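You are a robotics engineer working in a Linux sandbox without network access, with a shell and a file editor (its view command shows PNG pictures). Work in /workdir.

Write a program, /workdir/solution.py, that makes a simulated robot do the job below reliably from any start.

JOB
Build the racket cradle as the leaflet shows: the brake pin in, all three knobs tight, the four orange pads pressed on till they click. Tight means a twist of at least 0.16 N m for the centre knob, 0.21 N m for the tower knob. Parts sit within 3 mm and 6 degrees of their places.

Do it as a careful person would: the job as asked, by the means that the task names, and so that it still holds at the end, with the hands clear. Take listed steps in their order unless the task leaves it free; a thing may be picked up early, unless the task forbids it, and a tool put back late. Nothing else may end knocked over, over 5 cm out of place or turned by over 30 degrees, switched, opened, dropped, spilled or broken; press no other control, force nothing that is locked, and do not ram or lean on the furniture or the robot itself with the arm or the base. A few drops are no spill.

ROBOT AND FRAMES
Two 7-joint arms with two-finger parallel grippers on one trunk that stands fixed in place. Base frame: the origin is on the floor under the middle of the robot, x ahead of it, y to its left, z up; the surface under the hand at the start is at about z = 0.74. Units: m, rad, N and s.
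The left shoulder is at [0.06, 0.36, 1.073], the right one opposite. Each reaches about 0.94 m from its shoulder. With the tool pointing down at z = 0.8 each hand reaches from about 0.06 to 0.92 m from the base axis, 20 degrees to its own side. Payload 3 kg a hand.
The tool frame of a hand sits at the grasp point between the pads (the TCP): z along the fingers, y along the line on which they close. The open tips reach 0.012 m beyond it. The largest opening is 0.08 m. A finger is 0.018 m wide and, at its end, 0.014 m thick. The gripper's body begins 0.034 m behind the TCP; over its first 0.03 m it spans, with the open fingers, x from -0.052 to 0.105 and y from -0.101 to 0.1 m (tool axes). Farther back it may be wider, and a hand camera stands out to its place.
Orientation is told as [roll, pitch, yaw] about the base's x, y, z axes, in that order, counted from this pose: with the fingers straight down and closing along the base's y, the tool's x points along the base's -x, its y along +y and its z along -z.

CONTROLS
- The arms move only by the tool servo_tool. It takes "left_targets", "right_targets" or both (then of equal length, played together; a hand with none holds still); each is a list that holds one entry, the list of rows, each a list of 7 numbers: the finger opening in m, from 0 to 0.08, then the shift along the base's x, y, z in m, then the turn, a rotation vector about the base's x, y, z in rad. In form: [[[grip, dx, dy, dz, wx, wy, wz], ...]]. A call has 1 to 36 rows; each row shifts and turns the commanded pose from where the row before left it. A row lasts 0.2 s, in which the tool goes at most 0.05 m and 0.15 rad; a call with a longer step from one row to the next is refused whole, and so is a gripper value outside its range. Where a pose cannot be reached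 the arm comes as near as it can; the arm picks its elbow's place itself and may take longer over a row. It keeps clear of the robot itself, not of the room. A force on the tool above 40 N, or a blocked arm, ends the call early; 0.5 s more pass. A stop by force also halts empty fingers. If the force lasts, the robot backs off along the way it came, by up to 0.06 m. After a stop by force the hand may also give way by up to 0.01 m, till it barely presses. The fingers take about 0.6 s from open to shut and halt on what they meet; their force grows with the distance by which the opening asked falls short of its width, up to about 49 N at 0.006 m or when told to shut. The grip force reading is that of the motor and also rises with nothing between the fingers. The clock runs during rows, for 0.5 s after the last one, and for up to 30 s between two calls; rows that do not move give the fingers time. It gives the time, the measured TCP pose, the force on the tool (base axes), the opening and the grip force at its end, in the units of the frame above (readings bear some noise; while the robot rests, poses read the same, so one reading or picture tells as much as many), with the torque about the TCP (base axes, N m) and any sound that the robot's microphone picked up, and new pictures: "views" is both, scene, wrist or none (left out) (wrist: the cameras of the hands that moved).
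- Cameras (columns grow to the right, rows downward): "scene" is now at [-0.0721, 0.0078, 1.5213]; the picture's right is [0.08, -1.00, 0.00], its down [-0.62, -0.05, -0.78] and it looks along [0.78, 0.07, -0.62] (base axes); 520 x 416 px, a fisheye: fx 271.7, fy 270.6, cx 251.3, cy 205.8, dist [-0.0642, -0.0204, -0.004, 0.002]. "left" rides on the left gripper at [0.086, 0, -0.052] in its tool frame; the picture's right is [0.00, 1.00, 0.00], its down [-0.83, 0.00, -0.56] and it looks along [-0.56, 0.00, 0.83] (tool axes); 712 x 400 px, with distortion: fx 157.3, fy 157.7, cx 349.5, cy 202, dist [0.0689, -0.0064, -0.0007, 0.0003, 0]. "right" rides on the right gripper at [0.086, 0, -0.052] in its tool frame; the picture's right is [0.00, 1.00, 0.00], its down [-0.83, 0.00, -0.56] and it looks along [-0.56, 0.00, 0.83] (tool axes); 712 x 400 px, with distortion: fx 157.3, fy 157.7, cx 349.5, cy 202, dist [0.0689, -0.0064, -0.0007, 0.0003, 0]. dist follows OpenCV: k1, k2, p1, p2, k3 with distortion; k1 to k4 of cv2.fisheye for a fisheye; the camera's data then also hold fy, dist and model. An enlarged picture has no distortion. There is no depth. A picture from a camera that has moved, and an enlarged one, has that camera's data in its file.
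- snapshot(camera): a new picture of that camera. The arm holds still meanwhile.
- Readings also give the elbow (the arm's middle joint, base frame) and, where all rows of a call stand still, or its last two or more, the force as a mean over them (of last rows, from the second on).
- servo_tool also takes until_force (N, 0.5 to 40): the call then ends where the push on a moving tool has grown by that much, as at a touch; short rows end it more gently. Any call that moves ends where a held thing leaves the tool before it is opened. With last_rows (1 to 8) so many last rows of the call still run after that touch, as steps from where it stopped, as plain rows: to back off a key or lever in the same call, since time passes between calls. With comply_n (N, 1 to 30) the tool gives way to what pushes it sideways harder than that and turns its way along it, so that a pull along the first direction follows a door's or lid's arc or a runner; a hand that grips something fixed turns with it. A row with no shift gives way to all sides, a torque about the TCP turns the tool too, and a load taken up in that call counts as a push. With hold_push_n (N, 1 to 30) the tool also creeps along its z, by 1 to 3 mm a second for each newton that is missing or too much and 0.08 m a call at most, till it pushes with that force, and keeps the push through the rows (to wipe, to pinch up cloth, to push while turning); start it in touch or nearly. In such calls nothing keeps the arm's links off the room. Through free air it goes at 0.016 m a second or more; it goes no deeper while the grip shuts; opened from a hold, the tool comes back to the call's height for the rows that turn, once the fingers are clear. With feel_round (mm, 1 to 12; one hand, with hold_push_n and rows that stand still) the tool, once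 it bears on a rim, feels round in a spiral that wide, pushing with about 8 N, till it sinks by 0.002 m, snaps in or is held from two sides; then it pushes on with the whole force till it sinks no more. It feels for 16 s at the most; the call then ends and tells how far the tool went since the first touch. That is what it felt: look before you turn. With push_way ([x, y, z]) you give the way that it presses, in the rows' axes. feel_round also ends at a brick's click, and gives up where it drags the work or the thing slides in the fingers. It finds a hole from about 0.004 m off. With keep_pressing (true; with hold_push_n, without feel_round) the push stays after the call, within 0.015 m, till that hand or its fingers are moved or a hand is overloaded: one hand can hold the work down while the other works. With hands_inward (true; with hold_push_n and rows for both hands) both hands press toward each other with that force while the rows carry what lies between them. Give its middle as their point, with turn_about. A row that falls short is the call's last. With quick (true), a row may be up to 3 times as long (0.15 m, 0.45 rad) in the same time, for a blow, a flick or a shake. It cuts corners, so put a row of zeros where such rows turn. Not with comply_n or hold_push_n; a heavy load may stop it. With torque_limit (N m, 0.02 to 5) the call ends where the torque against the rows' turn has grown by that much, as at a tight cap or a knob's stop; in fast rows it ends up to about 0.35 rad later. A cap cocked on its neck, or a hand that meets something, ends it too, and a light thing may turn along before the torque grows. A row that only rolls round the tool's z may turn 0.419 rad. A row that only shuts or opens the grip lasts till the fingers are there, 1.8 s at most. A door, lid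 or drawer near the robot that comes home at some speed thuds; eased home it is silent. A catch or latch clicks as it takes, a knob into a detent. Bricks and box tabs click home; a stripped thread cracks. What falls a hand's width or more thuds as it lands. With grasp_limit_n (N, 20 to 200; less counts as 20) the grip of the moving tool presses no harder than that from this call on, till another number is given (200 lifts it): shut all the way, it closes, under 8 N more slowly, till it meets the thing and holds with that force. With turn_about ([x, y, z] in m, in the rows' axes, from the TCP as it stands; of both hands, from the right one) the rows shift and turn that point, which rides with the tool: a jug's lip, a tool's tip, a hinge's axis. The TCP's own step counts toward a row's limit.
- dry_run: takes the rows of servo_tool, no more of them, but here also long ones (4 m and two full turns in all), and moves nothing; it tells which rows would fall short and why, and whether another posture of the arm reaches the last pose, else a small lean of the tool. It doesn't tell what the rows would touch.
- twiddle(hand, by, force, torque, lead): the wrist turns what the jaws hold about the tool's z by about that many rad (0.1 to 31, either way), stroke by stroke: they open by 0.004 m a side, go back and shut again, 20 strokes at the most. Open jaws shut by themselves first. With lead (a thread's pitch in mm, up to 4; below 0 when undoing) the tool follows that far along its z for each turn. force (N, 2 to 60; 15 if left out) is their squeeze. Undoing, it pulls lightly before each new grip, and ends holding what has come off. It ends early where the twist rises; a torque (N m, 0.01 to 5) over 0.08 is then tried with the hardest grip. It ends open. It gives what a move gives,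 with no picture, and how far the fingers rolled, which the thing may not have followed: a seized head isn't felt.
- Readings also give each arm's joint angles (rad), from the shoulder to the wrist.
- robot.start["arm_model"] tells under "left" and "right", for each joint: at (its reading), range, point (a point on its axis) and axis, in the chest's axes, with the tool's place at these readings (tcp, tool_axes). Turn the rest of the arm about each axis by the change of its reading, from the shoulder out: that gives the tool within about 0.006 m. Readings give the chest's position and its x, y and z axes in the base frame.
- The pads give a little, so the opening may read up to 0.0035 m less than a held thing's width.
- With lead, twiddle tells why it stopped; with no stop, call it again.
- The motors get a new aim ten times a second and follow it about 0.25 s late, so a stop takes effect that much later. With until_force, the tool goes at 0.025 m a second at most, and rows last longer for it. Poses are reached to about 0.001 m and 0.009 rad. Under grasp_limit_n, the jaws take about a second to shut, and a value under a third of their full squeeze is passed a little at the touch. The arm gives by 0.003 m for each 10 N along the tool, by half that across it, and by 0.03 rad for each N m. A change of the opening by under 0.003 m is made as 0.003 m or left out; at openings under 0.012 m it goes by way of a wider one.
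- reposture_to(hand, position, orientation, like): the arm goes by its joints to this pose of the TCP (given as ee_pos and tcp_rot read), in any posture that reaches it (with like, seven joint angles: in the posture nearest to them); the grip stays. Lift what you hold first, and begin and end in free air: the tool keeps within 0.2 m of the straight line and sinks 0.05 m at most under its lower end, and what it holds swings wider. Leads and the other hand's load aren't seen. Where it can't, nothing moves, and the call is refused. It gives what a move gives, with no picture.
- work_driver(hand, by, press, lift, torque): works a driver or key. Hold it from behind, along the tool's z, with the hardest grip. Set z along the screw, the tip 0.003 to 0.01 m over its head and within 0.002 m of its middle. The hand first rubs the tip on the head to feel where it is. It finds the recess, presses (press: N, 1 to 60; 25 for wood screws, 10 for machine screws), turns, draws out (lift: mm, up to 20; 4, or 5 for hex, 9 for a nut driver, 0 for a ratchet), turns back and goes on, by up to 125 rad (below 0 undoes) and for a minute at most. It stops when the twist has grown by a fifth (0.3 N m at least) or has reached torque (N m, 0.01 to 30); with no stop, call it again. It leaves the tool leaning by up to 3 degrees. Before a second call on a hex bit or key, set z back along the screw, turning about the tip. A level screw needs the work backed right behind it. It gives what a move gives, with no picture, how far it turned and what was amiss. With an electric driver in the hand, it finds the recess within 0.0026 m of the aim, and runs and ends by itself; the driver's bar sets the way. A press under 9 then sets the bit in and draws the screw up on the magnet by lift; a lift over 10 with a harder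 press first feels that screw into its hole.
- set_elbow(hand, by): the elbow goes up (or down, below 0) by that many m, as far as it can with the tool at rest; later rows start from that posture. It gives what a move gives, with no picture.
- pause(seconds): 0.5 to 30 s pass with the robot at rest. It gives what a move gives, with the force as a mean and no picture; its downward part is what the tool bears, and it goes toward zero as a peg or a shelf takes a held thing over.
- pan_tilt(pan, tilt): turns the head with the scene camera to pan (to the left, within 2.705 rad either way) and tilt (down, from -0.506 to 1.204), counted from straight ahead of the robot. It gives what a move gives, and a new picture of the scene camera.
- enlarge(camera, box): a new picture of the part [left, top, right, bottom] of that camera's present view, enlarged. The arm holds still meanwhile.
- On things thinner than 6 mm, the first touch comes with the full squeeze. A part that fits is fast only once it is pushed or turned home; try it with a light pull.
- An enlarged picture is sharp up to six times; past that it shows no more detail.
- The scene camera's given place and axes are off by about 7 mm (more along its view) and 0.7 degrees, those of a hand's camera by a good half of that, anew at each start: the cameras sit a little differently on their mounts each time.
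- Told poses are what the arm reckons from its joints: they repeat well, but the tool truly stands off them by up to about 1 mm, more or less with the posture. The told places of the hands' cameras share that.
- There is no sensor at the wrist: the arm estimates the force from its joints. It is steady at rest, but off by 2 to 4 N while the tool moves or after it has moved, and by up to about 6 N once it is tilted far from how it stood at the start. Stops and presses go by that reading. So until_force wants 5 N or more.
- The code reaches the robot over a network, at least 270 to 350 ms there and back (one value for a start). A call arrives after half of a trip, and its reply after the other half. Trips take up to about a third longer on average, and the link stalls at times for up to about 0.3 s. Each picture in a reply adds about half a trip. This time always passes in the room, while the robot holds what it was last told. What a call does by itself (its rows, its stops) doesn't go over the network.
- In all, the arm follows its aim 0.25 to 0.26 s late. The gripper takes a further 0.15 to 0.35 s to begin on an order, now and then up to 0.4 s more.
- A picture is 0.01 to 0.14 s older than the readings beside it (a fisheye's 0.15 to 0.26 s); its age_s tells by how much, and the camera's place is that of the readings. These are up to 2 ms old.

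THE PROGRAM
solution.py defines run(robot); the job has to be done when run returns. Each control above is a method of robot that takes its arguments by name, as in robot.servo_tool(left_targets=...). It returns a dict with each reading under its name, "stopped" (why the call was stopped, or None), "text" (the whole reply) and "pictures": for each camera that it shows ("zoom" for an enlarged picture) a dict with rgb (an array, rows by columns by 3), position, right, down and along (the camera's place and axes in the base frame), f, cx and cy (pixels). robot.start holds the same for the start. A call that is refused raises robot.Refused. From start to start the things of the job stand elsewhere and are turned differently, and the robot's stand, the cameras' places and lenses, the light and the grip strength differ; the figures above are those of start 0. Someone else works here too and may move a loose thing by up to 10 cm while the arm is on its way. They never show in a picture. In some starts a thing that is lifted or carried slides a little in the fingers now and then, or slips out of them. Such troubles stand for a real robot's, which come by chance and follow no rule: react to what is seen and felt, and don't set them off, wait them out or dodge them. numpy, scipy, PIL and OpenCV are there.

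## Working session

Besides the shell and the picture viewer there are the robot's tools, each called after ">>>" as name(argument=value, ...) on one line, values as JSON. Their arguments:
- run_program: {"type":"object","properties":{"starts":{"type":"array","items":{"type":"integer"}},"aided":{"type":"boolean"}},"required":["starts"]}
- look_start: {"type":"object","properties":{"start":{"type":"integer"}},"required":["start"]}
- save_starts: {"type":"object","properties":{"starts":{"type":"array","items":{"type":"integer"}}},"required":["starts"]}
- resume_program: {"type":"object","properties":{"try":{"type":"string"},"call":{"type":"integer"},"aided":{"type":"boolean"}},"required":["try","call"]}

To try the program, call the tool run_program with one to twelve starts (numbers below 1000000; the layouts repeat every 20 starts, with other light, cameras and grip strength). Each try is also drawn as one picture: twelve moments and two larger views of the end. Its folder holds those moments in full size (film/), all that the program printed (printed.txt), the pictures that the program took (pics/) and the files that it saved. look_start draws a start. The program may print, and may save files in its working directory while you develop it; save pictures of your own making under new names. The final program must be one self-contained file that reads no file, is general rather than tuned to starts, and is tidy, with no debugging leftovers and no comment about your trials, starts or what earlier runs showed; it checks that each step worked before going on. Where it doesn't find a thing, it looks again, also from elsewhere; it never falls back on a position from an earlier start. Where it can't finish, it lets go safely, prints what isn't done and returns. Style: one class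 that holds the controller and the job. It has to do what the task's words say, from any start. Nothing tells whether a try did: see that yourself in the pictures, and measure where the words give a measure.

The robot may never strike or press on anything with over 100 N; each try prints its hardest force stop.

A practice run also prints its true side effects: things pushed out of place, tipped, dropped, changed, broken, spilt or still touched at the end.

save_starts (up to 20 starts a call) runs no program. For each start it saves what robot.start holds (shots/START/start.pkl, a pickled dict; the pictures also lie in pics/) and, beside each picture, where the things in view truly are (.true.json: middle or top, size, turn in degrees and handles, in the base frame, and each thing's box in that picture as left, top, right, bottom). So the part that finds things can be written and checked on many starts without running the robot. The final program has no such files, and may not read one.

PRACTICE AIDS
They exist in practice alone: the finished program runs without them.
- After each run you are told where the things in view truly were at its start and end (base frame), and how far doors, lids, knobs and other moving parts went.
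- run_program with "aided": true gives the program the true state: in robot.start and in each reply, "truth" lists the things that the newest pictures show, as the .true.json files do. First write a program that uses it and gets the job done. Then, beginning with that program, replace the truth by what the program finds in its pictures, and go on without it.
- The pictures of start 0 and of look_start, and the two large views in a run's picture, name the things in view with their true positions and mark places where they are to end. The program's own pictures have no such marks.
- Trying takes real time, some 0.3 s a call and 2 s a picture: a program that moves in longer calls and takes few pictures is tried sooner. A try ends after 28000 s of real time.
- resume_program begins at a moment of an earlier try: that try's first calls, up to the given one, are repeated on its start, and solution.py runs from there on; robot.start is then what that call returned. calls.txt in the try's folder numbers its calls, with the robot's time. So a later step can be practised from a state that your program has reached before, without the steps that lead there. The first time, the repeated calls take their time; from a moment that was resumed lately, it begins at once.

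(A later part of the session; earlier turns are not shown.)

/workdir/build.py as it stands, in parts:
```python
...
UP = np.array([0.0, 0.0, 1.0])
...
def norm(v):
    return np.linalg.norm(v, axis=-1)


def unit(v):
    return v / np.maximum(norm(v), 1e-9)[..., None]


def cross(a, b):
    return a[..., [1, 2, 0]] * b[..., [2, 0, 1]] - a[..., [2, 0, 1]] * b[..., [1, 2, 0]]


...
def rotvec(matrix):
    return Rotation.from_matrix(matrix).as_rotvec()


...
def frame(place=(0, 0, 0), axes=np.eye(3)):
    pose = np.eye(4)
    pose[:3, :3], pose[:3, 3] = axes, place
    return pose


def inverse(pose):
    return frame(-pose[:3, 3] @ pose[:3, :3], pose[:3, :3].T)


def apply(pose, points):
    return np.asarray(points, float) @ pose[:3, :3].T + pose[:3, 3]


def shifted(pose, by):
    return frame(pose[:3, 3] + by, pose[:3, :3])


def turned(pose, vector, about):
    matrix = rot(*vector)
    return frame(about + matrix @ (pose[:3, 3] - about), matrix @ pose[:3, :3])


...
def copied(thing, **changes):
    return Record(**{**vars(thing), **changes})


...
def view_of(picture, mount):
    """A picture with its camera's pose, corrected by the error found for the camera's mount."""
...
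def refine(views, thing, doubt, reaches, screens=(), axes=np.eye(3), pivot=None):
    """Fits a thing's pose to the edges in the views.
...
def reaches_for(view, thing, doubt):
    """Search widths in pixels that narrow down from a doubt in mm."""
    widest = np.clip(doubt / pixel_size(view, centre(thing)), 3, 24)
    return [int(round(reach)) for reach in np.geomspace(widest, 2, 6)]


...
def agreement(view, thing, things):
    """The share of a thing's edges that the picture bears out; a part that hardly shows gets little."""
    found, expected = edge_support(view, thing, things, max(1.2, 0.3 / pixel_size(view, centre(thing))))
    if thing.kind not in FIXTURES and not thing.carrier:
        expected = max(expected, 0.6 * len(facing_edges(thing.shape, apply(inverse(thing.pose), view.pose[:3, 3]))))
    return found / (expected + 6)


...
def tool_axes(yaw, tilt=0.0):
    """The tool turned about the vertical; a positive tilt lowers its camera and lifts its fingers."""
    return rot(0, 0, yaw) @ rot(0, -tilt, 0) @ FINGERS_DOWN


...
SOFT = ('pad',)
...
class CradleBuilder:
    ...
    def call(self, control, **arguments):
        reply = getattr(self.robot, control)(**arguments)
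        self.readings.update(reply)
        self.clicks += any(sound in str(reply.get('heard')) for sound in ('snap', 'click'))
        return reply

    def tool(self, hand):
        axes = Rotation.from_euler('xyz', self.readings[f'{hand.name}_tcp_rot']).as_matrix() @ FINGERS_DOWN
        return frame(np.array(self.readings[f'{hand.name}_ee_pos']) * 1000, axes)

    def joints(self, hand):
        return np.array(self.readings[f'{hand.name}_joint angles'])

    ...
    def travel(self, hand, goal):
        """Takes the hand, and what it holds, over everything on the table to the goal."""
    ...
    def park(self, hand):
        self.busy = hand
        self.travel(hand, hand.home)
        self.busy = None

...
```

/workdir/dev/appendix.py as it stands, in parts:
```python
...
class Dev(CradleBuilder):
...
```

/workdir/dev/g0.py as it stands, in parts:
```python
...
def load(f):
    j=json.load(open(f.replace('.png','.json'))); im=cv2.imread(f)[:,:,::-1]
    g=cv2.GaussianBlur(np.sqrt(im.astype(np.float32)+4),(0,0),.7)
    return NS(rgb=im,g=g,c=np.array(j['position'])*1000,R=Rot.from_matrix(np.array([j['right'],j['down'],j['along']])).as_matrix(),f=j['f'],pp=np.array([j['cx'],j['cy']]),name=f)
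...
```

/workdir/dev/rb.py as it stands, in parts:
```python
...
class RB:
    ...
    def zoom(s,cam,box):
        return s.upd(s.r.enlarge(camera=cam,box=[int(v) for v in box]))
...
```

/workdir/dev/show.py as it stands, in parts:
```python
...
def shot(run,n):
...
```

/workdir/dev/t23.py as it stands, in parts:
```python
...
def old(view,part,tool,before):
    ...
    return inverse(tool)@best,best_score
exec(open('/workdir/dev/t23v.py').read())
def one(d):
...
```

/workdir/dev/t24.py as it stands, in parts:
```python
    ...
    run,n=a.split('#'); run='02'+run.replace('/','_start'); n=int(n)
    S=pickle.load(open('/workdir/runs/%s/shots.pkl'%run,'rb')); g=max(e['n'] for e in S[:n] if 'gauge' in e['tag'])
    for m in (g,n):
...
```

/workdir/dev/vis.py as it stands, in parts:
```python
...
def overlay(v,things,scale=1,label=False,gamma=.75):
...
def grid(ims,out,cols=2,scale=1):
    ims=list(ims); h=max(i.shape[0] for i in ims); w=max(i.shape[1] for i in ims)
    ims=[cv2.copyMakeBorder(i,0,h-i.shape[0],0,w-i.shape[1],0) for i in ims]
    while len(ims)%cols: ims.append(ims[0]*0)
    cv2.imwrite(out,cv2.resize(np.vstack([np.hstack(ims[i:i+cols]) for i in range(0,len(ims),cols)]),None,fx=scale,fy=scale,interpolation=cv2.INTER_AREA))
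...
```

View /tmp/a.png

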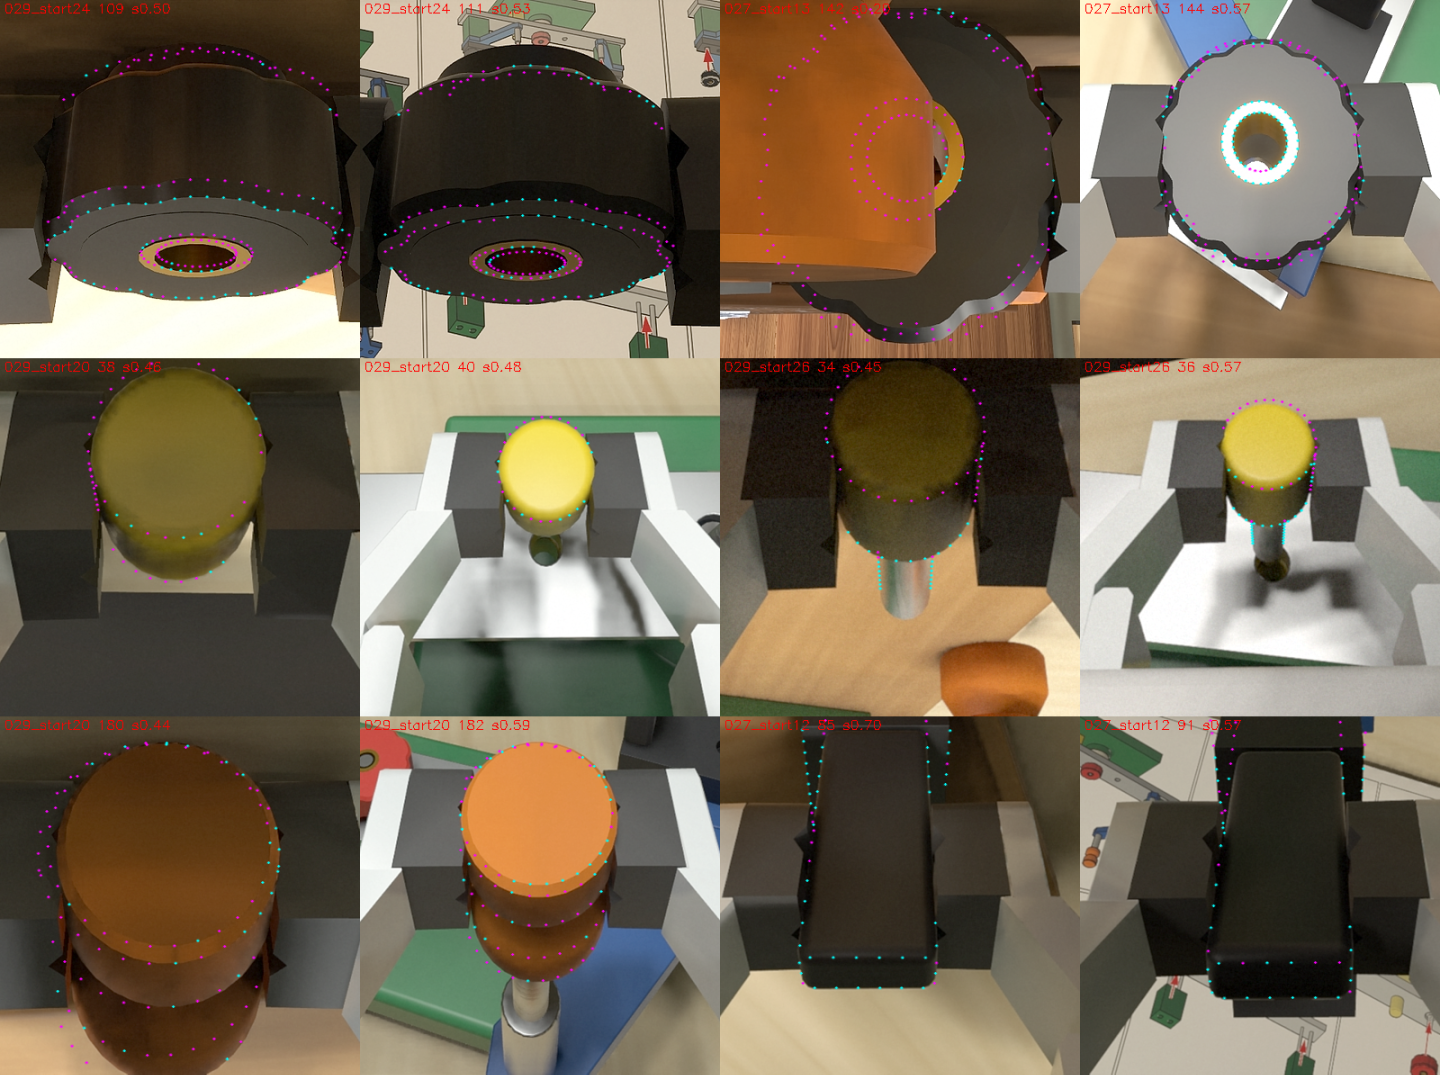

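```bash
cd /workdir; export OMP_NUM_THREADS=1 OPENBLAS_NUM_THREADS=1; cat > dev/t23v.py <<'EOF'
def mk(play,hs,ht,hl,stop=.62,tw=.004,ty=.01,tp=.3):
  def new(view,part,tool,before):
    line=tool[:3,1]; down=unit(line*line[2]-UP); axes=np.column_stack([cross(line,down),line,down]); P=tool@before
    trials=sorted([(hs*bool(s)+ht*bool(t),s,t,tp if t else play) for s in (0,3,6,10,15,-3,-6) for t in (0,.1,-.1,.25,-.25)]+[(hl,s,0,3) for s in (0,4,-4)],key=lambda t:t[0])
    best,best_score=P,.3
    for h,sink,turn,pl in trials:
        trial=copied(part,pose=shifted(turned(P,turn*line,tool[:3,3]),sink*down),carrier=1)
        refine([view],trial,[pl,0.02 if part.kind in SOFT else .3,3,tw,0.1 if turn or pl>1 else ty,2*tw],reaches_for(view,trial,2 if h else 1.5),axes=axes,pivot=tool[:3,3])
        score=agreement(view,trial,[])-h
        if score>best_score: best,best_score=trial.pose,score
        if best_score>stop: break
    return inverse(tool)@best,best_score
  return new
VAR={'a':mk(.03,.03,.08,.25),'b':mk(.01,.03,.08,.25,tp=.05),'c':mk(.01,.05,.12,.3,tw=.002,ty=.003,tp=.05)}
EOF
time python dev/t23.py
```

```text
== a
bar          n18 rms [0.6  0.85 0.42] 
arm          n36 rms [0.71 1.02 0.91] 9/22#66[-1 -3 1] t0/0
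block        n38 rms [0.71 0.57 0.53] 
centre knob  n18 rms [0.44 0.47 0.42] 
pad          n46 rms [0.76 0.47 0.73] 9/20#182[-3 0 0] t1/1
tower knob   n33 rms [0.99 0.59 0.46] 7/13#144[ 4 -2 -1] t1/3 9/24#111[-3 0 1] t1/2
support      n42 rms [1.27 0.95 1.92] 7/1#84[-1 2 -4] t0/1 7/12#89[2 0 4] t11/1 7/12#91[3 0 6] t14/0 7/12#93[2 0 4] t17/6 9/20#115[0 0 0] t0/4 9/21#81[-2 -2 0] t0/0 9/21#88[ 4 -1 4] t2/8 9/26#88[-1 1 -6] t5/1
ring         n18 rms [0.36 0.34 0.69] 
pin          n32 rms [2.24 0.84 1.84] 7/12#43[-3 3 -2] t3/1 9/20#40[3 0 7] t4/21 9/24#35[-10  0  6] t8/14 9/26#36[-4 1 1] t2/1
== b
bar          n18 rms [0.6  0.85 0.43] 
arm          n36 rms [0.74 1.02 0.94] 9/22#66[-1 -3 1] t0/0
block        n38 rms [0.71 0.57 0.61] 
centre knob  n18 rms [0.47 0.47 0.43] 
pad          n46 rms [0.91 0.47 0.75] 9/20#182[-3 0 0] t1/1 9/20#196[ 3 0 -1] t1/1
tower knob   n33 rms [0.99 0.59 0.46] 7/13#144[ 4 -2 -1] t1/3 9/24#111[-3 0 1] t1/2
support      n42 rms [1.18 0.95 1.96] 7/1#84[-1 2 -4] t0/1 7/12#89[2 0 4] t11/1 7/12#91[3 0 6] t14/0 7/12#93[2 0 4] t17/7 9/20#115[0 0 0] t0/4 9/21#88[ 4 -1 5] t2/9 9/26#88[-1 1 -6] t5/1
ring         n18 rms [0.37 0.34 0.71] 
pin          n32 rms [2.45 0.84 2.08] 7/12#37[2 1 2] t11/4 7/12#43[-3 3 -2] t3/1 9/20#34[ 0 -1 0] t90/94 9/20#40[5 0 8] t4/26 9/24#35[-10  0  7] t8/14 9/26#36[-4 1 1] t2/1
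== c
bar          n18 rms [0.61 0.9  0.57] 
arm          n36 rms [0.75 1.02 0.92] 9/22#66[-1 -3 1] t0/0
block        n38 rms [0.68 0.57 0.53] 
centre knob  n18 rms [0.45 0.48 0.44] 
pad          n46 rms [0.79 0.47 0.71] 9/20#182[-3 0 0] t1/1
tower knob   n33 rms [0.81 0.59 0.44] 7/13#144[ 2 -2 -1] t1/8 9/24#111[-3 0 1] t1/2
support      n42 rms [1.2  0.98 2.32] 7/1#84[-1 1 -5] t0/0 7/11#82[ 1 2 -1] t0/0 7/12#89[2 0 4] t11/1 7/12#91[3 0 6] t14/1 7/12#93[ 4 0 10] t17/3 9/21#81[-2 -2 0] t0/2 9/26#88[-1 1 -6] t5/0
ring         n18 rms [0.37 0.34 0.71] 
pin          n32 rms [1.6  0.84 1.7 ] 7/10#36[-1 -1 2] t3/4 7/12#43[-3 3 -1] t3/0 9/20#40[5 0 8] t4/26 9/24#35[1 0 0] t8/0 9/26#36[-4 1 1] t2/0
real	1m5.885s
user	2m4.827s
sys	0m0.874s
```

```bash
cd /workdir; export OMP_NUM_THREADS=1 OPENBLAS_NUM_THREADS=1; grep -n "picture 109" -B6 -A22 runs/029_start24/log.txt | cut -c1-210 | grep -v "TRUE" | head -48
```

```text
958-        #440 picture 108 attempt/assemble/fetch/take/grip
959-        #441 t1154 servo_t l 10 {'until_force': 7.0} (454.3 -305.7 773.0 | yaw -60.2 slant 11.5) w46.2 F[1, 1, 3] Tz-0.27 q3 -0.00 ey91  
960-        #442 t1156 servo_t l 5 {'until_force': 7.0} (454.5 -306.6 762.7 | yaw -59.7 slant 11.5) w46.2 F[1, 1, 2] Tz-0.17 q3 -0.00 ey88  
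961-        #443 t1158 servo_t l 1 {'grasp_limit_n': 200} (454.3 -306.6 762.6 | yaw -59.6 slant 11.2) w30.1 F[1, 1, 1] Tz-0.18 q3 -0.01 ey88  
962-      > gauge_grasp left
963-        > measure_grasp left
964:          #444 picture 109 attempt/assemble/fetch/take/gauge_grasp/measure_grasp
966-        < measure_grasp  (452.8 -304.5 749.1 | yaw 0.9 lean 0.9) in tool [ 5.13 -0.26 12.74] [ -6.6  10.8 -60.3] 
967-      < gauge_grasp  bias [ 2.09 -0.02 -1.39] in tool [ 3.04 -0.25 14.13] 
968-      #445 t1161 servo_t l 5 {'until_force': 14} (454.6 -306.2 777.6 | yaw -59.6 slant 11.1) w30.1 F[1, 2, 0] Tz-0.29 q3 -0.01 ey91  
969-    < take  tower knob(454.2 -306.5 748.0 | yaw 0.4 lean 0.1) s0.84 
970-  < fetch plan[left c0.52 take(454.7 -306.1 762.9 | yaw -59.9 slant 11.5) w32 o46 early0.0 seat(575.0 256.8 879.9 | yaw 47.5 lean 0.2)] cpu 1.4
971-  > insert left bar(439.9 171.2 789.0 | yaw -147.5 lean 0.2) s0.83 (-160.0 0.0 84.0 | yaw -165.0 lean 0.0)
972-    > aim_at left bar(439.9 171.2 789.0 | yaw -147.5 lean 0.2) s0.83 [575.0, 256.8, 889.9] (575.2 257.0 929.4 | yaw -13.1 slant 11.9)
973-      #446 t1163 servo_t l 5  (454.8 -306.5 899.2 | yaw -59.7 slant 11.3) w30.1 F[1, 2, 0] Tz-0.26 q3 0.00 ey116  
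974-      #447 t1165 repostu l 0  (638.2 242.9 944.6 | yaw -13.1 slant 11.9) w30.1 F[0, 1, 0] Tz-0.13 q3 -0.00 ey331  
975-      #448 picture 110 attempt/assemble/insert/aim_at
977-      > track rec bar(439.9 171.2 789.0 | yaw -147.5 lean 0.2) s0.83 2
978-      < track True bar(439.6 171.6 789.0 | yaw -148.0 lean 0.2) s0.83 
979-    #449 t1167 servo_t l 3  (575.4 255.5 926.7 | yaw -13.2 slant 11.9) w30.1 F[2, 1, 1] Tz-0.21 q3 0.00 ey338  
980-    > measure_grasp left
981-      #450 picture 111 attempt/assemble/insert/measure_grasp
983-    < measure_grasp  (579.3 254.1 910.0 | yaw 46.9 lean 2.0) in tool [-0.55 -0.53 17.2 ] [ -7.4  12.6 -59.7] 
984-    #451 t1169 servo_t l 2  (571.6 258.2 919.9 | yaw -13.3 slant 13.7) w30.1 F[0, 1, 2] Tz-0.28 q3 0.00 ey338  
985-    #452 t1170 servo_t l 3 {'until_force': 7.0} (571.2 258.2 911.8 | yaw -13.3 slant 13.7) w30.1 F[0, 1, 2] Tz-0.14 q3 0.00 ey337  
986-    #453 t1173 servo_t l 9 {'until_force': 7.0} (571.2 257.9 901.6 | yaw -12.7 slant 13.9) w29.0 F[0, 1, 4] Tz-0.11 q3 0.00 ey335 stopped in row 9 (left hand): TOUCH 
```

```bash
cd /workdir; export OMP_NUM_THREADS=1 OPENBLAS_NUM_THREADS=1; cat > dev/t25.py <<'EOF'
exec(open('/workdir/dev/t23.py').read().split("exec(open('/workdir/dev/t23v")[0])
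ims=[]
for a in sys.argv[1:]:
    run,n=a.split('#'); run='02'+run.replace('/','_start'); n=int(n)
    S=pickle.load(open('/workdir/runs/%s/shots.pkl'%run,'rb')); g=max(e['n'] for e in S[:n] if 'gauge' in e['tag'])
    v=shot(run,g); part=v.held[0]; tool=v.e['tool']; g0=inverse(tool)@part.pose; seen,s0=old(v,part,tool,g0)
    print(a,'gauge rec',g0[:3,3].round(1),'seen',seen[:3,3].round(1),round(s0,2))
    for m in (g,n):
        v=shot(run,m); t=copied(part,pose=v.e['tool']@seen,carrier=1)
        print('  ',m,'score at seen %.2f'%agreement(v,t,[]))
        im=overlay(v,[t])[:,106:606].copy(); ims.append(im)
grid(ims,'/tmp/a.png',cols=2,scale=1.2)
EOF
python dev/t25.py 9/24#111 9/26#36
```

```text
9/24#111 gauge rec [ 3.  -0.2 14.1] seen [ 3.2 -0.4 13.8] 0.61
   109 score at seen 0.61
   111 score at seen 0.33
9/26#36 gauge rec [-45.4  -1.   14.8] seen [-48.8  -1.   16.7] 0.67
   34 score at seen 0.67
   36 score at seen 0.34
```

View /tmp/a.png

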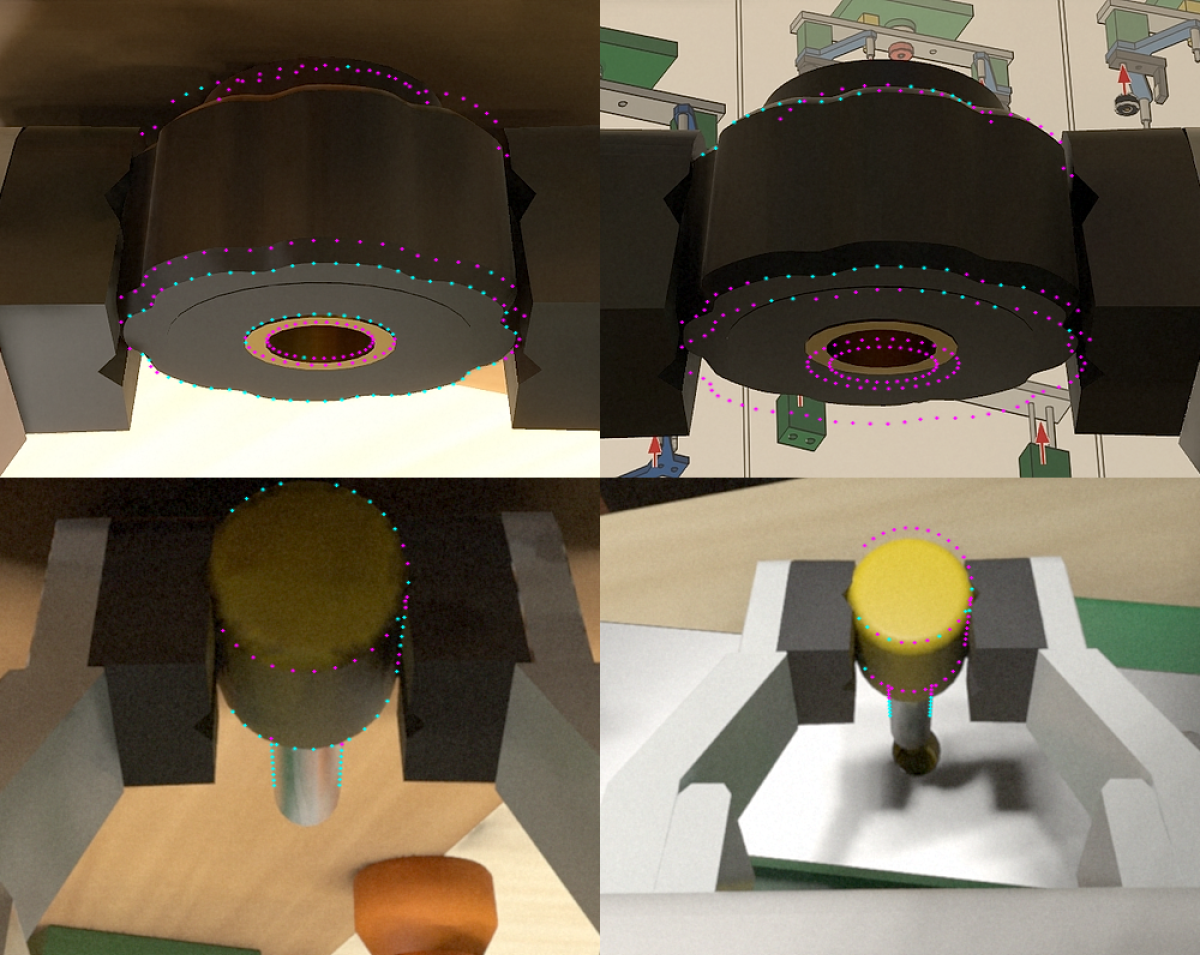

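```bash
cd /workdir; export OMP_NUM_THREADS=1 OPENBLAS_NUM_THREADS=1; python - <<'EOF'
exec(open('/workdir/dev/show.py').read().split("if __name__")[0])
for run in ('029_start24','029_start26','029_start20'):
    d='/workdir/runs/'+run; S=pickle.load(open(d+'/shots.pkl','rb')); F=sorted(glob.glob(d+'/pics/*zoom.json'),key=lambda f:int(f.split('/')[-1].split('_')[0]))
    D=[]
    for e,f in zip(S,F):
        j=json.load(open(f)); told=frame(np.array(j['position'])*1e3,np.array([j['right'],j['down'],j['along']]).T)
        C=inverse(e['tool'])@told; D.append((e['n'],C[:3,3],rotvec(C[:3,:3]),e['tag'].split('/')[-1],j.get('age_s')))
    P=np.array([x[1] for x in D]); R=np.array([x[2] for x in D]); m=np.median(P,0); r=np.median(R,0)
    print(run,m.round(2),'pcts mm',np.percentile(norm(P-m),(50,75,90,97,100)).round(2),'mrad',np.percentile(norm(R-r)*1e3,(50,75,90,97,100)).round(1))
    print([(x[0],x[3][:9],(x[1]-m).round(1).tolist(),x[4]) for x in D if norm(x[1]-m)>0.9][:14])
print(j)
EOF
```

```text
029_start24 [ 86.27  -0.15 -51.77] pcts mm [0.82 1.03 1.23 1.59 1.91] mrad [1.9 3.3 3.9 4.6 5.8]
[(0, 'survey', [0.0, 0.4, -1.0], 0.04), (2, 'find_rear', [1.5, -0.7, 0.4], 0.044), (3, 'calibrate', [0.4, -0.9, 1.3], 0.035), (4, 'calibrate', [-0.9, 0.2, -0.1], 0.032), (7, 'calibrate', [1.0, 0.6, 0.2], 0.047), (8, 'calibrate', [0.9, 0.8, 0.4], 0.029), (14, 'find_rear', [-0.5, -0.6, 0.7], 0.047), (17, 'inspect', [0.1, 1.1, -0.3], 0.023), (23, 'inspect', [-0.4, -0.5, 0.8], 0.021), (27, 'aim_at', [-0.4, 0.5, -1.8], 0.027), (28, 'measure_g', [-0.2, 0.8, -0.4], 0.03), (29, 'height_ov', [-0.2, 0.3, -0.9], 0.028), (35, 'measure_g', [0.3, 0.2, -1.0], 0.03), (52, 'find_crad', [0.2, 0.4, -1.1], 0.02)]
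029_start26 [ 84.94  -0.16 -49.74] pcts mm [1.45 2.68 3.09 3.26 4.18] mrad [ 1.8  3.2  4.5  5.1 10.3]
[(0, 'survey', [1.5, 0.3, -2.5], 0.037), (2, 'find_rear', [0.6, -1.3, 0.7], 0.044), (3, 'calibrate', [-0.1, -1.6, 0.3], 0.025), (4, 'calibrate', [-0.8, 0.9, 0.2], 0.05), (5, 'calibrate', [-0.0, -1.2, 0.4], 0.051), (6, 'calibrate', [0.6, -1.3, 0.4], 0.047), (7, 'calibrate', [1.3, -0.3, 0.1], 0.054), (8, 'calibrate', [1.7, 0.3, 0.5], 0.055), (9, 'calibrate', [1.5, 0.4, -2.7], 0.042), (10, 'calibrate', [1.8, 0.5, -2.7], 0.027), (11, 'calibrate', [1.6, 0.4, -1.8], 0.057), (12, 'calibrate', [1.1, 0.5, -2.2], 0.051), (13, 'calibrate', [1.1, -0.2, -2.7], 0.025), (14, 'find_rear', [-1.1, -0.3, 0.2], 0.055)]
029_start20 [ 8.616e+01  6.000e-02 -5.196e+01] pcts mm [0.92 1.26 1.46 1.67 2.34] mrad [ 2.2  3.6  4.6  5.8 10.6]
[(0, 'survey', [0.3, 0.4, -0.9], 0.05), (1, 'survey', [-0.5, -0.9, 0.1], 0.025), (2, 'find_rear', [0.0, -1.0, 0.8], 0.051), (3, 'calibrate', [-0.1, -1.2, 0.9], 0.034), (4, 'calibrate', [-0.7, 0.2, 0.8], 0.026), (5, 'calibrate', [-0.1, -1.1, 0.3], 0.05), (6, 'calibrate', [-0.1, -1.0, 1.1], 0.025), (7, 'calibrate', [1.2, -0.0, 0.5], 0.049), (8, 'calibrate', [1.5, -0.2, 0.6], 0.044), (14, 'find_rear', [-0.7, 0.3, 0.7], 0.029), (20, 'aim_at', [0.8, 0.5, -0.5], 0.048), (24, 'inspect', [-1.0, 0.8, 0.2], 0.031), (25, 'grip', [-0.8, 0.7, 0.1], 0.051), (26, 'measure_g', [-0.9, 0.2, 0.4], 0.04)]
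{'position': [0.3962, 0.154, 1.0396], 'right': [0.2608, 0.9655, -0.0016], 'down': [0.7982, -0.2146, 0.563], 'along': [0.5432, -0.1481, -0.8265], 'f': 292.1, 'cx': 311.0, 'cy': 344.0, 'age_s': 0.036}
```

```bash
cd /workdir; export OMP_NUM_THREADS=1 OPENBLAS_NUM_THREADS=1; python - <<'EOF'
exec(open('/workdir/dev/show.py').read().split("if __name__")[0])
for run in ('029_start24','029_start26','029_start20'):
  d='/workdir/runs/'+run; S=pickle.load(open(d+'/shots.pkl','rb')); F=sorted(glob.glob(d+'/pics/*zoom.json'),key=lambda f:int(f.split('/')[-1].split('_')[0]))
  st=pickle.load(open(sorted(glob.glob(d+'/state_*.pkl'))[0],'rb'))
  for h in st['hands']:
    D=[]
    for e,f in zip(S,F):
        if e['hand']!=h.name: continue
        j=json.load(open(f)); told=frame(np.array(j['position'])*1e3,np.array([j['right'],j['down'],j['along']]).T)
        now=told@inverse(h.camera); D.append(((now-e['tool'])[:3,3],rotvec(now[:3,:3]@e['tool'][:3,:3].T)))
    P=np.array([x[0] for x in D]); R=np.array([x[1] for x in D])
    print(run,h.name,h.camera[:3,3].round(2),'mean',P.mean(0).round(2),'pcts mm',np.percentile(norm(P),(25,50,75,90,97,100)).round(2),'mrad',np.percentile(norm(R)*1e3,(50,75,90,97,100)).round(1))
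EOF
sed -n 444,452p runs/029_start24/calls.txt | cut -c1-200; ls runs/029_start24
```

```text
029_start24 left [ 86.4  -0.9 -51.4] mean [ 0.01 -0.41  0.1 ] pcts mm [0.52 0.68 1.1  1.52 1.8  2.04] mrad [2.  3.4 4.1 4.7 5.1]
029_start24 right [ 86.6   0.1 -52.4] mean [ 0.2   0.19 -0.16] pcts mm [0.39 0.51 0.63 0.81 0.95 1.69] mrad [1.6 2.5 3.8 4.2 5.3]
029_start26 left [ 84.6  -1.5 -49.5] mean [ 0.58 -0.59  0.09] pcts mm [0.71 1.5  2.26 2.58 2.88 3.29] mrad [1.7 2.9 4.1 4.6 5.1]
029_start26 right [ 86.5   0.1 -52.6] mean [-0.03  0.1  -0.33] pcts mm [0.39 0.58 0.82 0.97 1.09 1.44] mrad [ 1.9  3.3  4.4  7.8 10.3]
029_start20 left [ 86.1   -1.13 -51.6 ] mean [ 0.82 -0.56 -0.18] pcts mm [0.72 1.24 2.02 2.25 2.51 2.79] mrad [2.5 3.7 4.6 5.6 5.8]
029_start20 right [ 86.7    0.15 -52.47] mean [ 0.14  0.21 -0.22] pcts mm [0.41 0.57 0.7  0.84 1.05 1.27] mrad [ 2.3  3.5  4.7  5.6 10.7]
444 1158.4 s enlarge
445 1160.6 s servo_tool
446 1162.8 s servo_tool
447 1165.2 s reposture_to
448 1165.5 s enlarge
449 1167.2 s servo_tool
450 1167.5 s enlarge
451 1168.9 s servo_tool
452 1170.3 s servo_tool
calls.txt
film
film.png
log.txt
pics
printed.txt
shots.pkl
solution.py
state_0035.pkl
state_0060.pkl
state_0084.pkl
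state_0109.pkl
state_0205.pkl
state_0230.pkl
state_0255.pkl
state_0280.pkl
state_0305.pkl
state_0331.pkl
state_0358.pkl
state_0434.pkl
```

```bash
cd /workdir; export OMP_NUM_THREADS=1 OPENBLAS_NUM_THREADS=1; cat dev/mk.py; cat > dev/x_cam.py <<'EOF'
def _assemble(self):
    nominal = np.array([86, 0, -52.0])
    def told(hand):
        v = view_of(self.call('enlarge', camera=hand.name, box=[300, 150, 420, 220])['pictures']['zoom'], np.eye(4))
        return v.told
    for hand, ys in ((self.left, (350, 150, 0)), (self.right, (-300, -100))):
        print(hand.name, 'start', hand.camera[:3, 3].round(2), (rotvec(hand.camera[:3, :3]) * 1000).round(1))
        for y in ys:
            for x, yaw, tilt in ((450, 0, 0), (450, -1.2, 0), (650, 1.0, 0.3)):
                self.travel(hand, frame((x, y, 1020), tool_axes(yaw, tilt)))
                before = self.tool(hand); cam = told(hand); after = self.tool(hand)
                self.call('pause', seconds=1.0); cam2 = told(hand); last = self.tool(hand)
                C = inverse(after) @ cam
                print(x, y, yaw, 'creep', (after - before)[:3, 3].round(1), (last - after)[:3, 3].round(1), 'mrad %.1f %.1f' % (1e3 * norm(rotvec(after[:3, :3] @ before[:3, :3].T)), 1e3 * norm(rotvec(after[:3, :3] @ last[:3, :3].T))),
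                      'cam-nom base', (cam[:3, 3] - apply(after, nominal)).round(1), (cam2[:3, 3] - apply(last, nominal)).round(1), (rotvec(C[:3, :3] @ hand.camera[:3, :3].T) * 1000).round(1))
    raise LookupError('dev stop')
Dev.assemble = _assemble
EOF
python dev/mk.py extra=dev/x_cam.py
```

```text
"""mk.py [final] [resume=path] [stop=n] : builds solution.py from src"""
import sys,glob,subprocess
code=''.join(open(f).read() for f in sorted(glob.glob('/workdir/src/*.py')))
open('/workdir/build.py','w').write(code)
a=dict(x.split('=') if '=' in x else (x,1) for x in sys.argv[1:])
if 'final' not in a:
    app=open('/workdir/dev/appendix.py').read()
    if 'resume' in a: app=app.replace('RESUME = None','RESUME = %r'%('/workdir/runs/'+a['resume']))
    if 'stop' in a: app=app.replace('STOP_AFTER = None','STOP_AFTER = '+a['stop'])
    code+=app
    if 'extra' in a: code+=open('/workdir/dev/'+a['extra']).read()
compile(code,'solution.py','exec')
open('/workdir/solution.py','w').write(code)
print('built',len(code.split('\n')),'lines',a)Traceback (most recent call last):
  File "/workdir/dev/mk.py", line 11, in <module>
    if 'extra' in a: code+=open('/workdir/dev/'+a['extra']).read()
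                           ~~~~^^^^^^^^^^^^^^^^^^^^^^^^^^^^
FileNotFoundError: [Errno 2] No such file or directory: '/workdir/dev/dev/x_cam.py'
```

>>> run_program(starts=[26])

```text
start 26: the program ran to its end; ended at 1673 s after 641 calls; force stops 0; side effects: none; picture: runs/030_start26/film.png
truly, at the start (base frame, m): cradle base middle [0.481, 0.207, 0.78], turned -108.0 degrees; thrust ring middle [0.581, -0.29, 0.752], turned -56.0 degrees; turntable bar middle [0.69, 0.131, 0.79], turned 78.0 degrees; brake pin middle [0.422, -0.144, 0.757], turned -78.0 degrees; tower block middle [0.581, -0.144, 0.773], turned 73.0 degrees; shoulder arm middle [0.646, 0.478, 0.776], turned -2.0 degrees; head support middle [0.375, 0.582, 0.767], turned 67.0 degrees; tower block middle [0.576, -0.212, 0.773], turned -16.0 degrees; shoulder arm middle [0.531, 0.482, 0.776], turned -2.0 degrees; head support middle [0.437, 0.498, 0.775], turned 54.0 degrees; centre knob middle [0.641, -0.143, 0.757], turned 88.0 degrees; tower knob middle [0.509, -0.198, 0.757], turned 34.0 degrees; shoulder pad middle [0.515, -0.101, 0.761], turned -146.0 degrees; shoulder pad middle [0.448, -0.192, 0.761], turned 174.0 degrees; tower knob middle [0.491, -0.254, 0.757], turned 88.0 degrees; shoulder pad middle [0.408, -0.211, 0.761], turned 0.0 degrees
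truly, at the end (base frame, m): cradle base middle [0.481, 0.206, 0.78], turned -109.0 degrees; thrust ring middle [0.481, 0.206, 0.784], turned -58.0 degrees; turntable bar middle [0.482, 0.206, 0.839], turned 71.0 degrees; brake pin middle [0.463, 0.154, 0.792], turned -96.0 degrees; tower block middle [0.531, 0.346, 0.826], turned 68.0 degrees; shoulder arm middle [0.44, 0.084, 0.879], turned -110.0 degrees; head support middle [0.528, 0.337, 0.888], turned 73.0 degrees; tower block middle [0.432, 0.066, 0.826], turned 73.0 degrees; shoulder arm middle [0.525, 0.328, 0.879], turned 70.0 degrees; head support middle [0.436, 0.074, 0.888], turned -112.0 degrees; centre knob middle [0.481, 0.206, 0.81], turned -26.0 degrees; tower knob middle [0.535, 0.357, 0.882], turned 65.0 degrees; shoulder pad middle [0.596, 0.266, 0.905], turned -123.0 degrees; shoulder pad middle [0.369, 0.147, 0.905], turned 159.0 degrees; tower knob middle [0.429, 0.055, 0.882], turned 65.0 degrees; shoulder pad middle [0.534, 0.086, 0.905], turned 10.0 degrees
The cradle is built.
calls 641 clock 1673 cpu 66 MB 186
```

```bash
cd /workdir; export OMP_NUM_THREADS=1 OPENBLAS_NUM_THREADS=1; python dev/mk.py extra=x_cam.py
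```

```text
built 2421 lines {'extra': 'x_cam.py'}
```

>>> run_program(starts=[26])

```text
start 26: the program ran to its end; ended at 42 s after 27 calls; force stops 1, the hardest at 40 N; side effects: none; picture: runs/031_start26/film.png
truly, at the start (base frame, m): cradle base middle [0.481, 0.207, 0.78], turned -108.0 degrees; thrust ring middle [0.581, -0.29, 0.752], turned -56.0 degrees; turntable bar middle [0.69, 0.131, 0.79], turned 78.0 degrees; brake pin middle [0.422, -0.144, 0.757], turned -78.0 degrees; tower block middle [0.581, -0.144, 0.773], turned 73.0 degrees; shoulder arm middle [0.646, 0.478, 0.776], turned -2.0 degrees; head support middle [0.375, 0.582, 0.767], turned 67.0 degrees; tower block middle [0.576, -0.212, 0.773], turned -16.0 degrees; shoulder arm middle [0.531, 0.482, 0.776], turned -2.0 degrees; head support middle [0.437, 0.498, 0.775], turned 54.0 degrees; centre knob middle [0.641, -0.143, 0.757], turned 88.0 degrees; tower knob middle [0.509, -0.198, 0.757], turned 34.0 degrees; shoulder pad middle [0.515, -0.101, 0.761], turned -146.0 degrees; shoulder pad middle [0.448, -0.192, 0.761], turned 174.0 degrees; tower knob middle [0.491, -0.254, 0.757], turned 88.0 degrees; shoulder pad middle [0.408, -0.211, 0.761], turned 0.0 degrees
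truly, at the end (base frame, m): cradle base middle [0.481, 0.207, 0.78], turned -108.0 degrees; thrust ring middle [0.581, -0.29, 0.752], turned -56.0 degrees; turntable bar middle [0.69, 0.131, 0.79], turned 78.0 degrees; brake pin middle [0.422, -0.144, 0.757], turned -78.0 degrees; tower block middle [0.581, -0.144, 0.773], turned 73.0 degrees; shoulder arm middle [0.646, 0.478, 0.776], turned -2.0 degrees; head support middle [0.375, 0.582, 0.767], turned 67.0 degrees; tower block middle [0.576, -0.212, 0.773], turned -16.0 degrees; shoulder arm middle [0.531, 0.482, 0.776], turned -2.0 degrees; head support middle [0.437, 0.498, 0.775], turned 54.0 degrees; centre knob middle [0.641, -0.143, 0.757], turned 88.0 degrees; tower knob middle [0.509, -0.198, 0.757], turned 34.0 degrees; shoulder pad middle [0.515, -0.101, 0.761], turned -146.0 degrees; shoulder pad middle [0.448, -0.192, 0.761], turned 174.0 degrees; tower knob middle [0.491, -0.254, 0.757], turned 88.0 degrees; shoulder pad middle [0.408, -0.211, 0.761], turned 0.0 degrees
left start [ 84.6  -1.5 -49.5] [-467.6 -467.2 1520.4]
450 350 0 creep [0. 0. 0.] [ 0.8 -0.2 -0.4] mrad 0.0 3.6 cam-nom base [ 1.8 -1.4 -3.2] [ 1.3 -1.3 -2.8] [ 2.  -3.3  0.4]
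450 350 -1.2 creep [0. 0. 0.] [0.  0.1 0. ] mrad 0.0 5.0 cam-nom base [ 0.1 -2.1 -2.9] [ 0.4 -2.  -2.9] [-0.6 -0.4 -3.4]
650 350 1.0 creep [0. 0. 0.] [-0.2  0.3 -0.1] mrad 0.0 4.0 cam-nom base [ 0.6  0.4 -2.2] [ 1.   0.1 -2.1] [1.7 0.2 3.7]
450 150 0 creep [0. 0. 0.] [ 0.5  0.2 -0.5] mrad 0.0 3.0 cam-nom base [ 1.6 -1.4 -2.7] [ 1.1 -1.4 -2.3] [ 0.8  1.7 -1.5]
450 150 -1.2 creep [0. 0. 0.] [0.  0.1 0. ] mrad 0.0 4.1 cam-nom base [ 0.5 -2.3 -2.7] [ 0.8 -2.3 -2.6] [ 1.4 -0.3 -3.4]
650 150 1.0 creep [0. 0. 0.] [ 0.   0.2 -0.2] mrad 0.0 4.0 cam-nom base [ 0.7  0.1 -2.4] [ 1.  -0.2 -2.3] [ 1.6 -1.6  2.7]
Broke off: the left arm stopped: stopped in row 6 (right hand): the force on the tool passed its limit at 40 N (the readings are from after the stop) (hand on the other arm); the commanded pose is now the measured one.
Not done: ring, bar, pin, centre knob, block, block, arm, arm, support, support, tower knob, tower knob, pad, pad, pad, pad.
calls 27 clock 42 cpu 1 MB 102
```

```bash
cd /workdir; export OMP_NUM_THREADS=1 OPENBLAS_NUM_THREADS=1; cat > dev/x_cam.py <<'EOF'
def _assemble(self):
    out = []
    def told(hand):
        r = self.call('enlarge', camera=hand.name, box=[300, 150, 420, 220])
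        self.keys = list(r)
        return view_of(r['pictures']['zoom'], np.eye(4)).told
    self.park(self.right)
    for hand, ys in ((self.left, (350, 100, -150)), (self.right, (-350, -100, 150))):
        for y in ys:
            for x, yaw, tilt in ((450, 0, 0), (450, -1.2, 0), (450, 1.2, 0), (450, 0, 0.4), (620, 0, 0), (620, 1.2, 0), (620, -1.2, -0.3)):
                try: self.travel(hand, frame((x, y, 990), tool_axes(yaw, tilt)))
                except RuntimeError: continue
                before = self.tool(hand); cam = told(hand)
                self.call('pause', seconds=0.5); mid = self.tool(hand); cam1 = told(hand)
                self.call('pause', seconds=1.0); last = self.tool(hand); cam2 = told(hand)
                out.append(dict(hand=hand.name, before=before, cam=cam, mid=mid, cam1=cam1, last=last, cam2=cam2, q=self.joints(hand), goal=frame((x, y, 990), tool_axes(yaw, tilt))))
    pickle.dump(out, open('cam.pkl', 'wb')); print(self.keys)
    raise LookupError('dev stop')
Dev.assemble = _assemble
EOF
python dev/mk.py extra=x_cam.py
```

```text
built 2423 lines {'extra': 'x_cam.py'}
```

>>> run_program(starts=[26])

```text
start 26: the program ran to its end; ended at 311 s after 243 calls; force stops 0; side effects: none; picture: runs/032_start26/film.png
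truly, at the start (base frame, m): cradle base middle [0.481, 0.207, 0.78], turned -108.0 degrees; thrust ring middle [0.581, -0.29, 0.752], turned -56.0 degrees; turntable bar middle [0.69, 0.131, 0.79], turned 78.0 degrees; brake pin middle [0.422, -0.144, 0.757], turned -78.0 degrees; tower block middle [0.581, -0.144, 0.773], turned 73.0 degrees; shoulder arm middle [0.646, 0.478, 0.776], turned -2.0 degrees; head support middle [0.375, 0.582, 0.767], turned 67.0 degrees; tower block middle [0.576, -0.212, 0.773], turned -16.0 degrees; shoulder arm middle [0.531, 0.482, 0.776], turned -2.0 degrees; head support middle [0.437, 0.498, 0.775], turned 54.0 degrees; centre knob middle [0.641, -0.143, 0.757], turned 88.0 degrees; tower knob middle [0.509, -0.198, 0.757], turned 34.0 degrees; shoulder pad middle [0.515, -0.101, 0.761], turned -146.0 degrees; shoulder pad middle [0.448, -0.192, 0.761], turned 174.0 degrees; tower knob middle [0.491, -0.254, 0.757], turned 88.0 degrees; shoulder pad middle [0.408, -0.211, 0.761], turned 0.0 degrees
truly, at the end (base frame, m): cradle base middle [0.481, 0.207, 0.78], turned -108.0 degrees; thrust ring middle [0.581, -0.29, 0.752], turned -56.0 degrees; turntable bar middle [0.69, 0.131, 0.79], turned 78.0 degrees; brake pin middle [0.422, -0.144, 0.757], turned -78.0 degrees; tower block middle [0.581, -0.144, 0.773], turned 73.0 degrees; shoulder arm middle [0.646, 0.478, 0.776], turned -2.0 degrees; head support middle [0.375, 0.582, 0.767], turned 67.0 degrees; tower block middle [0.576, -0.212, 0.773], turned -16.0 degrees; shoulder arm middle [0.531, 0.482, 0.776], turned -2.0 degrees; head support middle [0.437, 0.498, 0.775], turned 54.0 degrees; centre knob middle [0.641, -0.143, 0.757], turned 88.0 degrees; tower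 knob middle [0.509, -0.198, 0.757], turned 34.0 degrees; shoulder pad middle [0.515, -0.101, 0.761], turned -146.0 degrees; shoulder pad middle [0.448, -0.192, 0.761], turned 174.0 degrees; tower knob middle [0.491, -0.254, 0.757], turned 88.0 degrees; shoulder pad middle [0.408, -0.211, 0.761], turned 0.0 degrees
['stopped', 'text', '5.73 times; it has an f, cx and cy of its own', 'pictures']
Broke off: dev stop.
Not done: ring, bar, pin, centre knob, block, block, arm, arm, support, support, tower knob, tower knob, pad, pad, pad, pad.
calls 243 clock 310 cpu 4 MB 101
```

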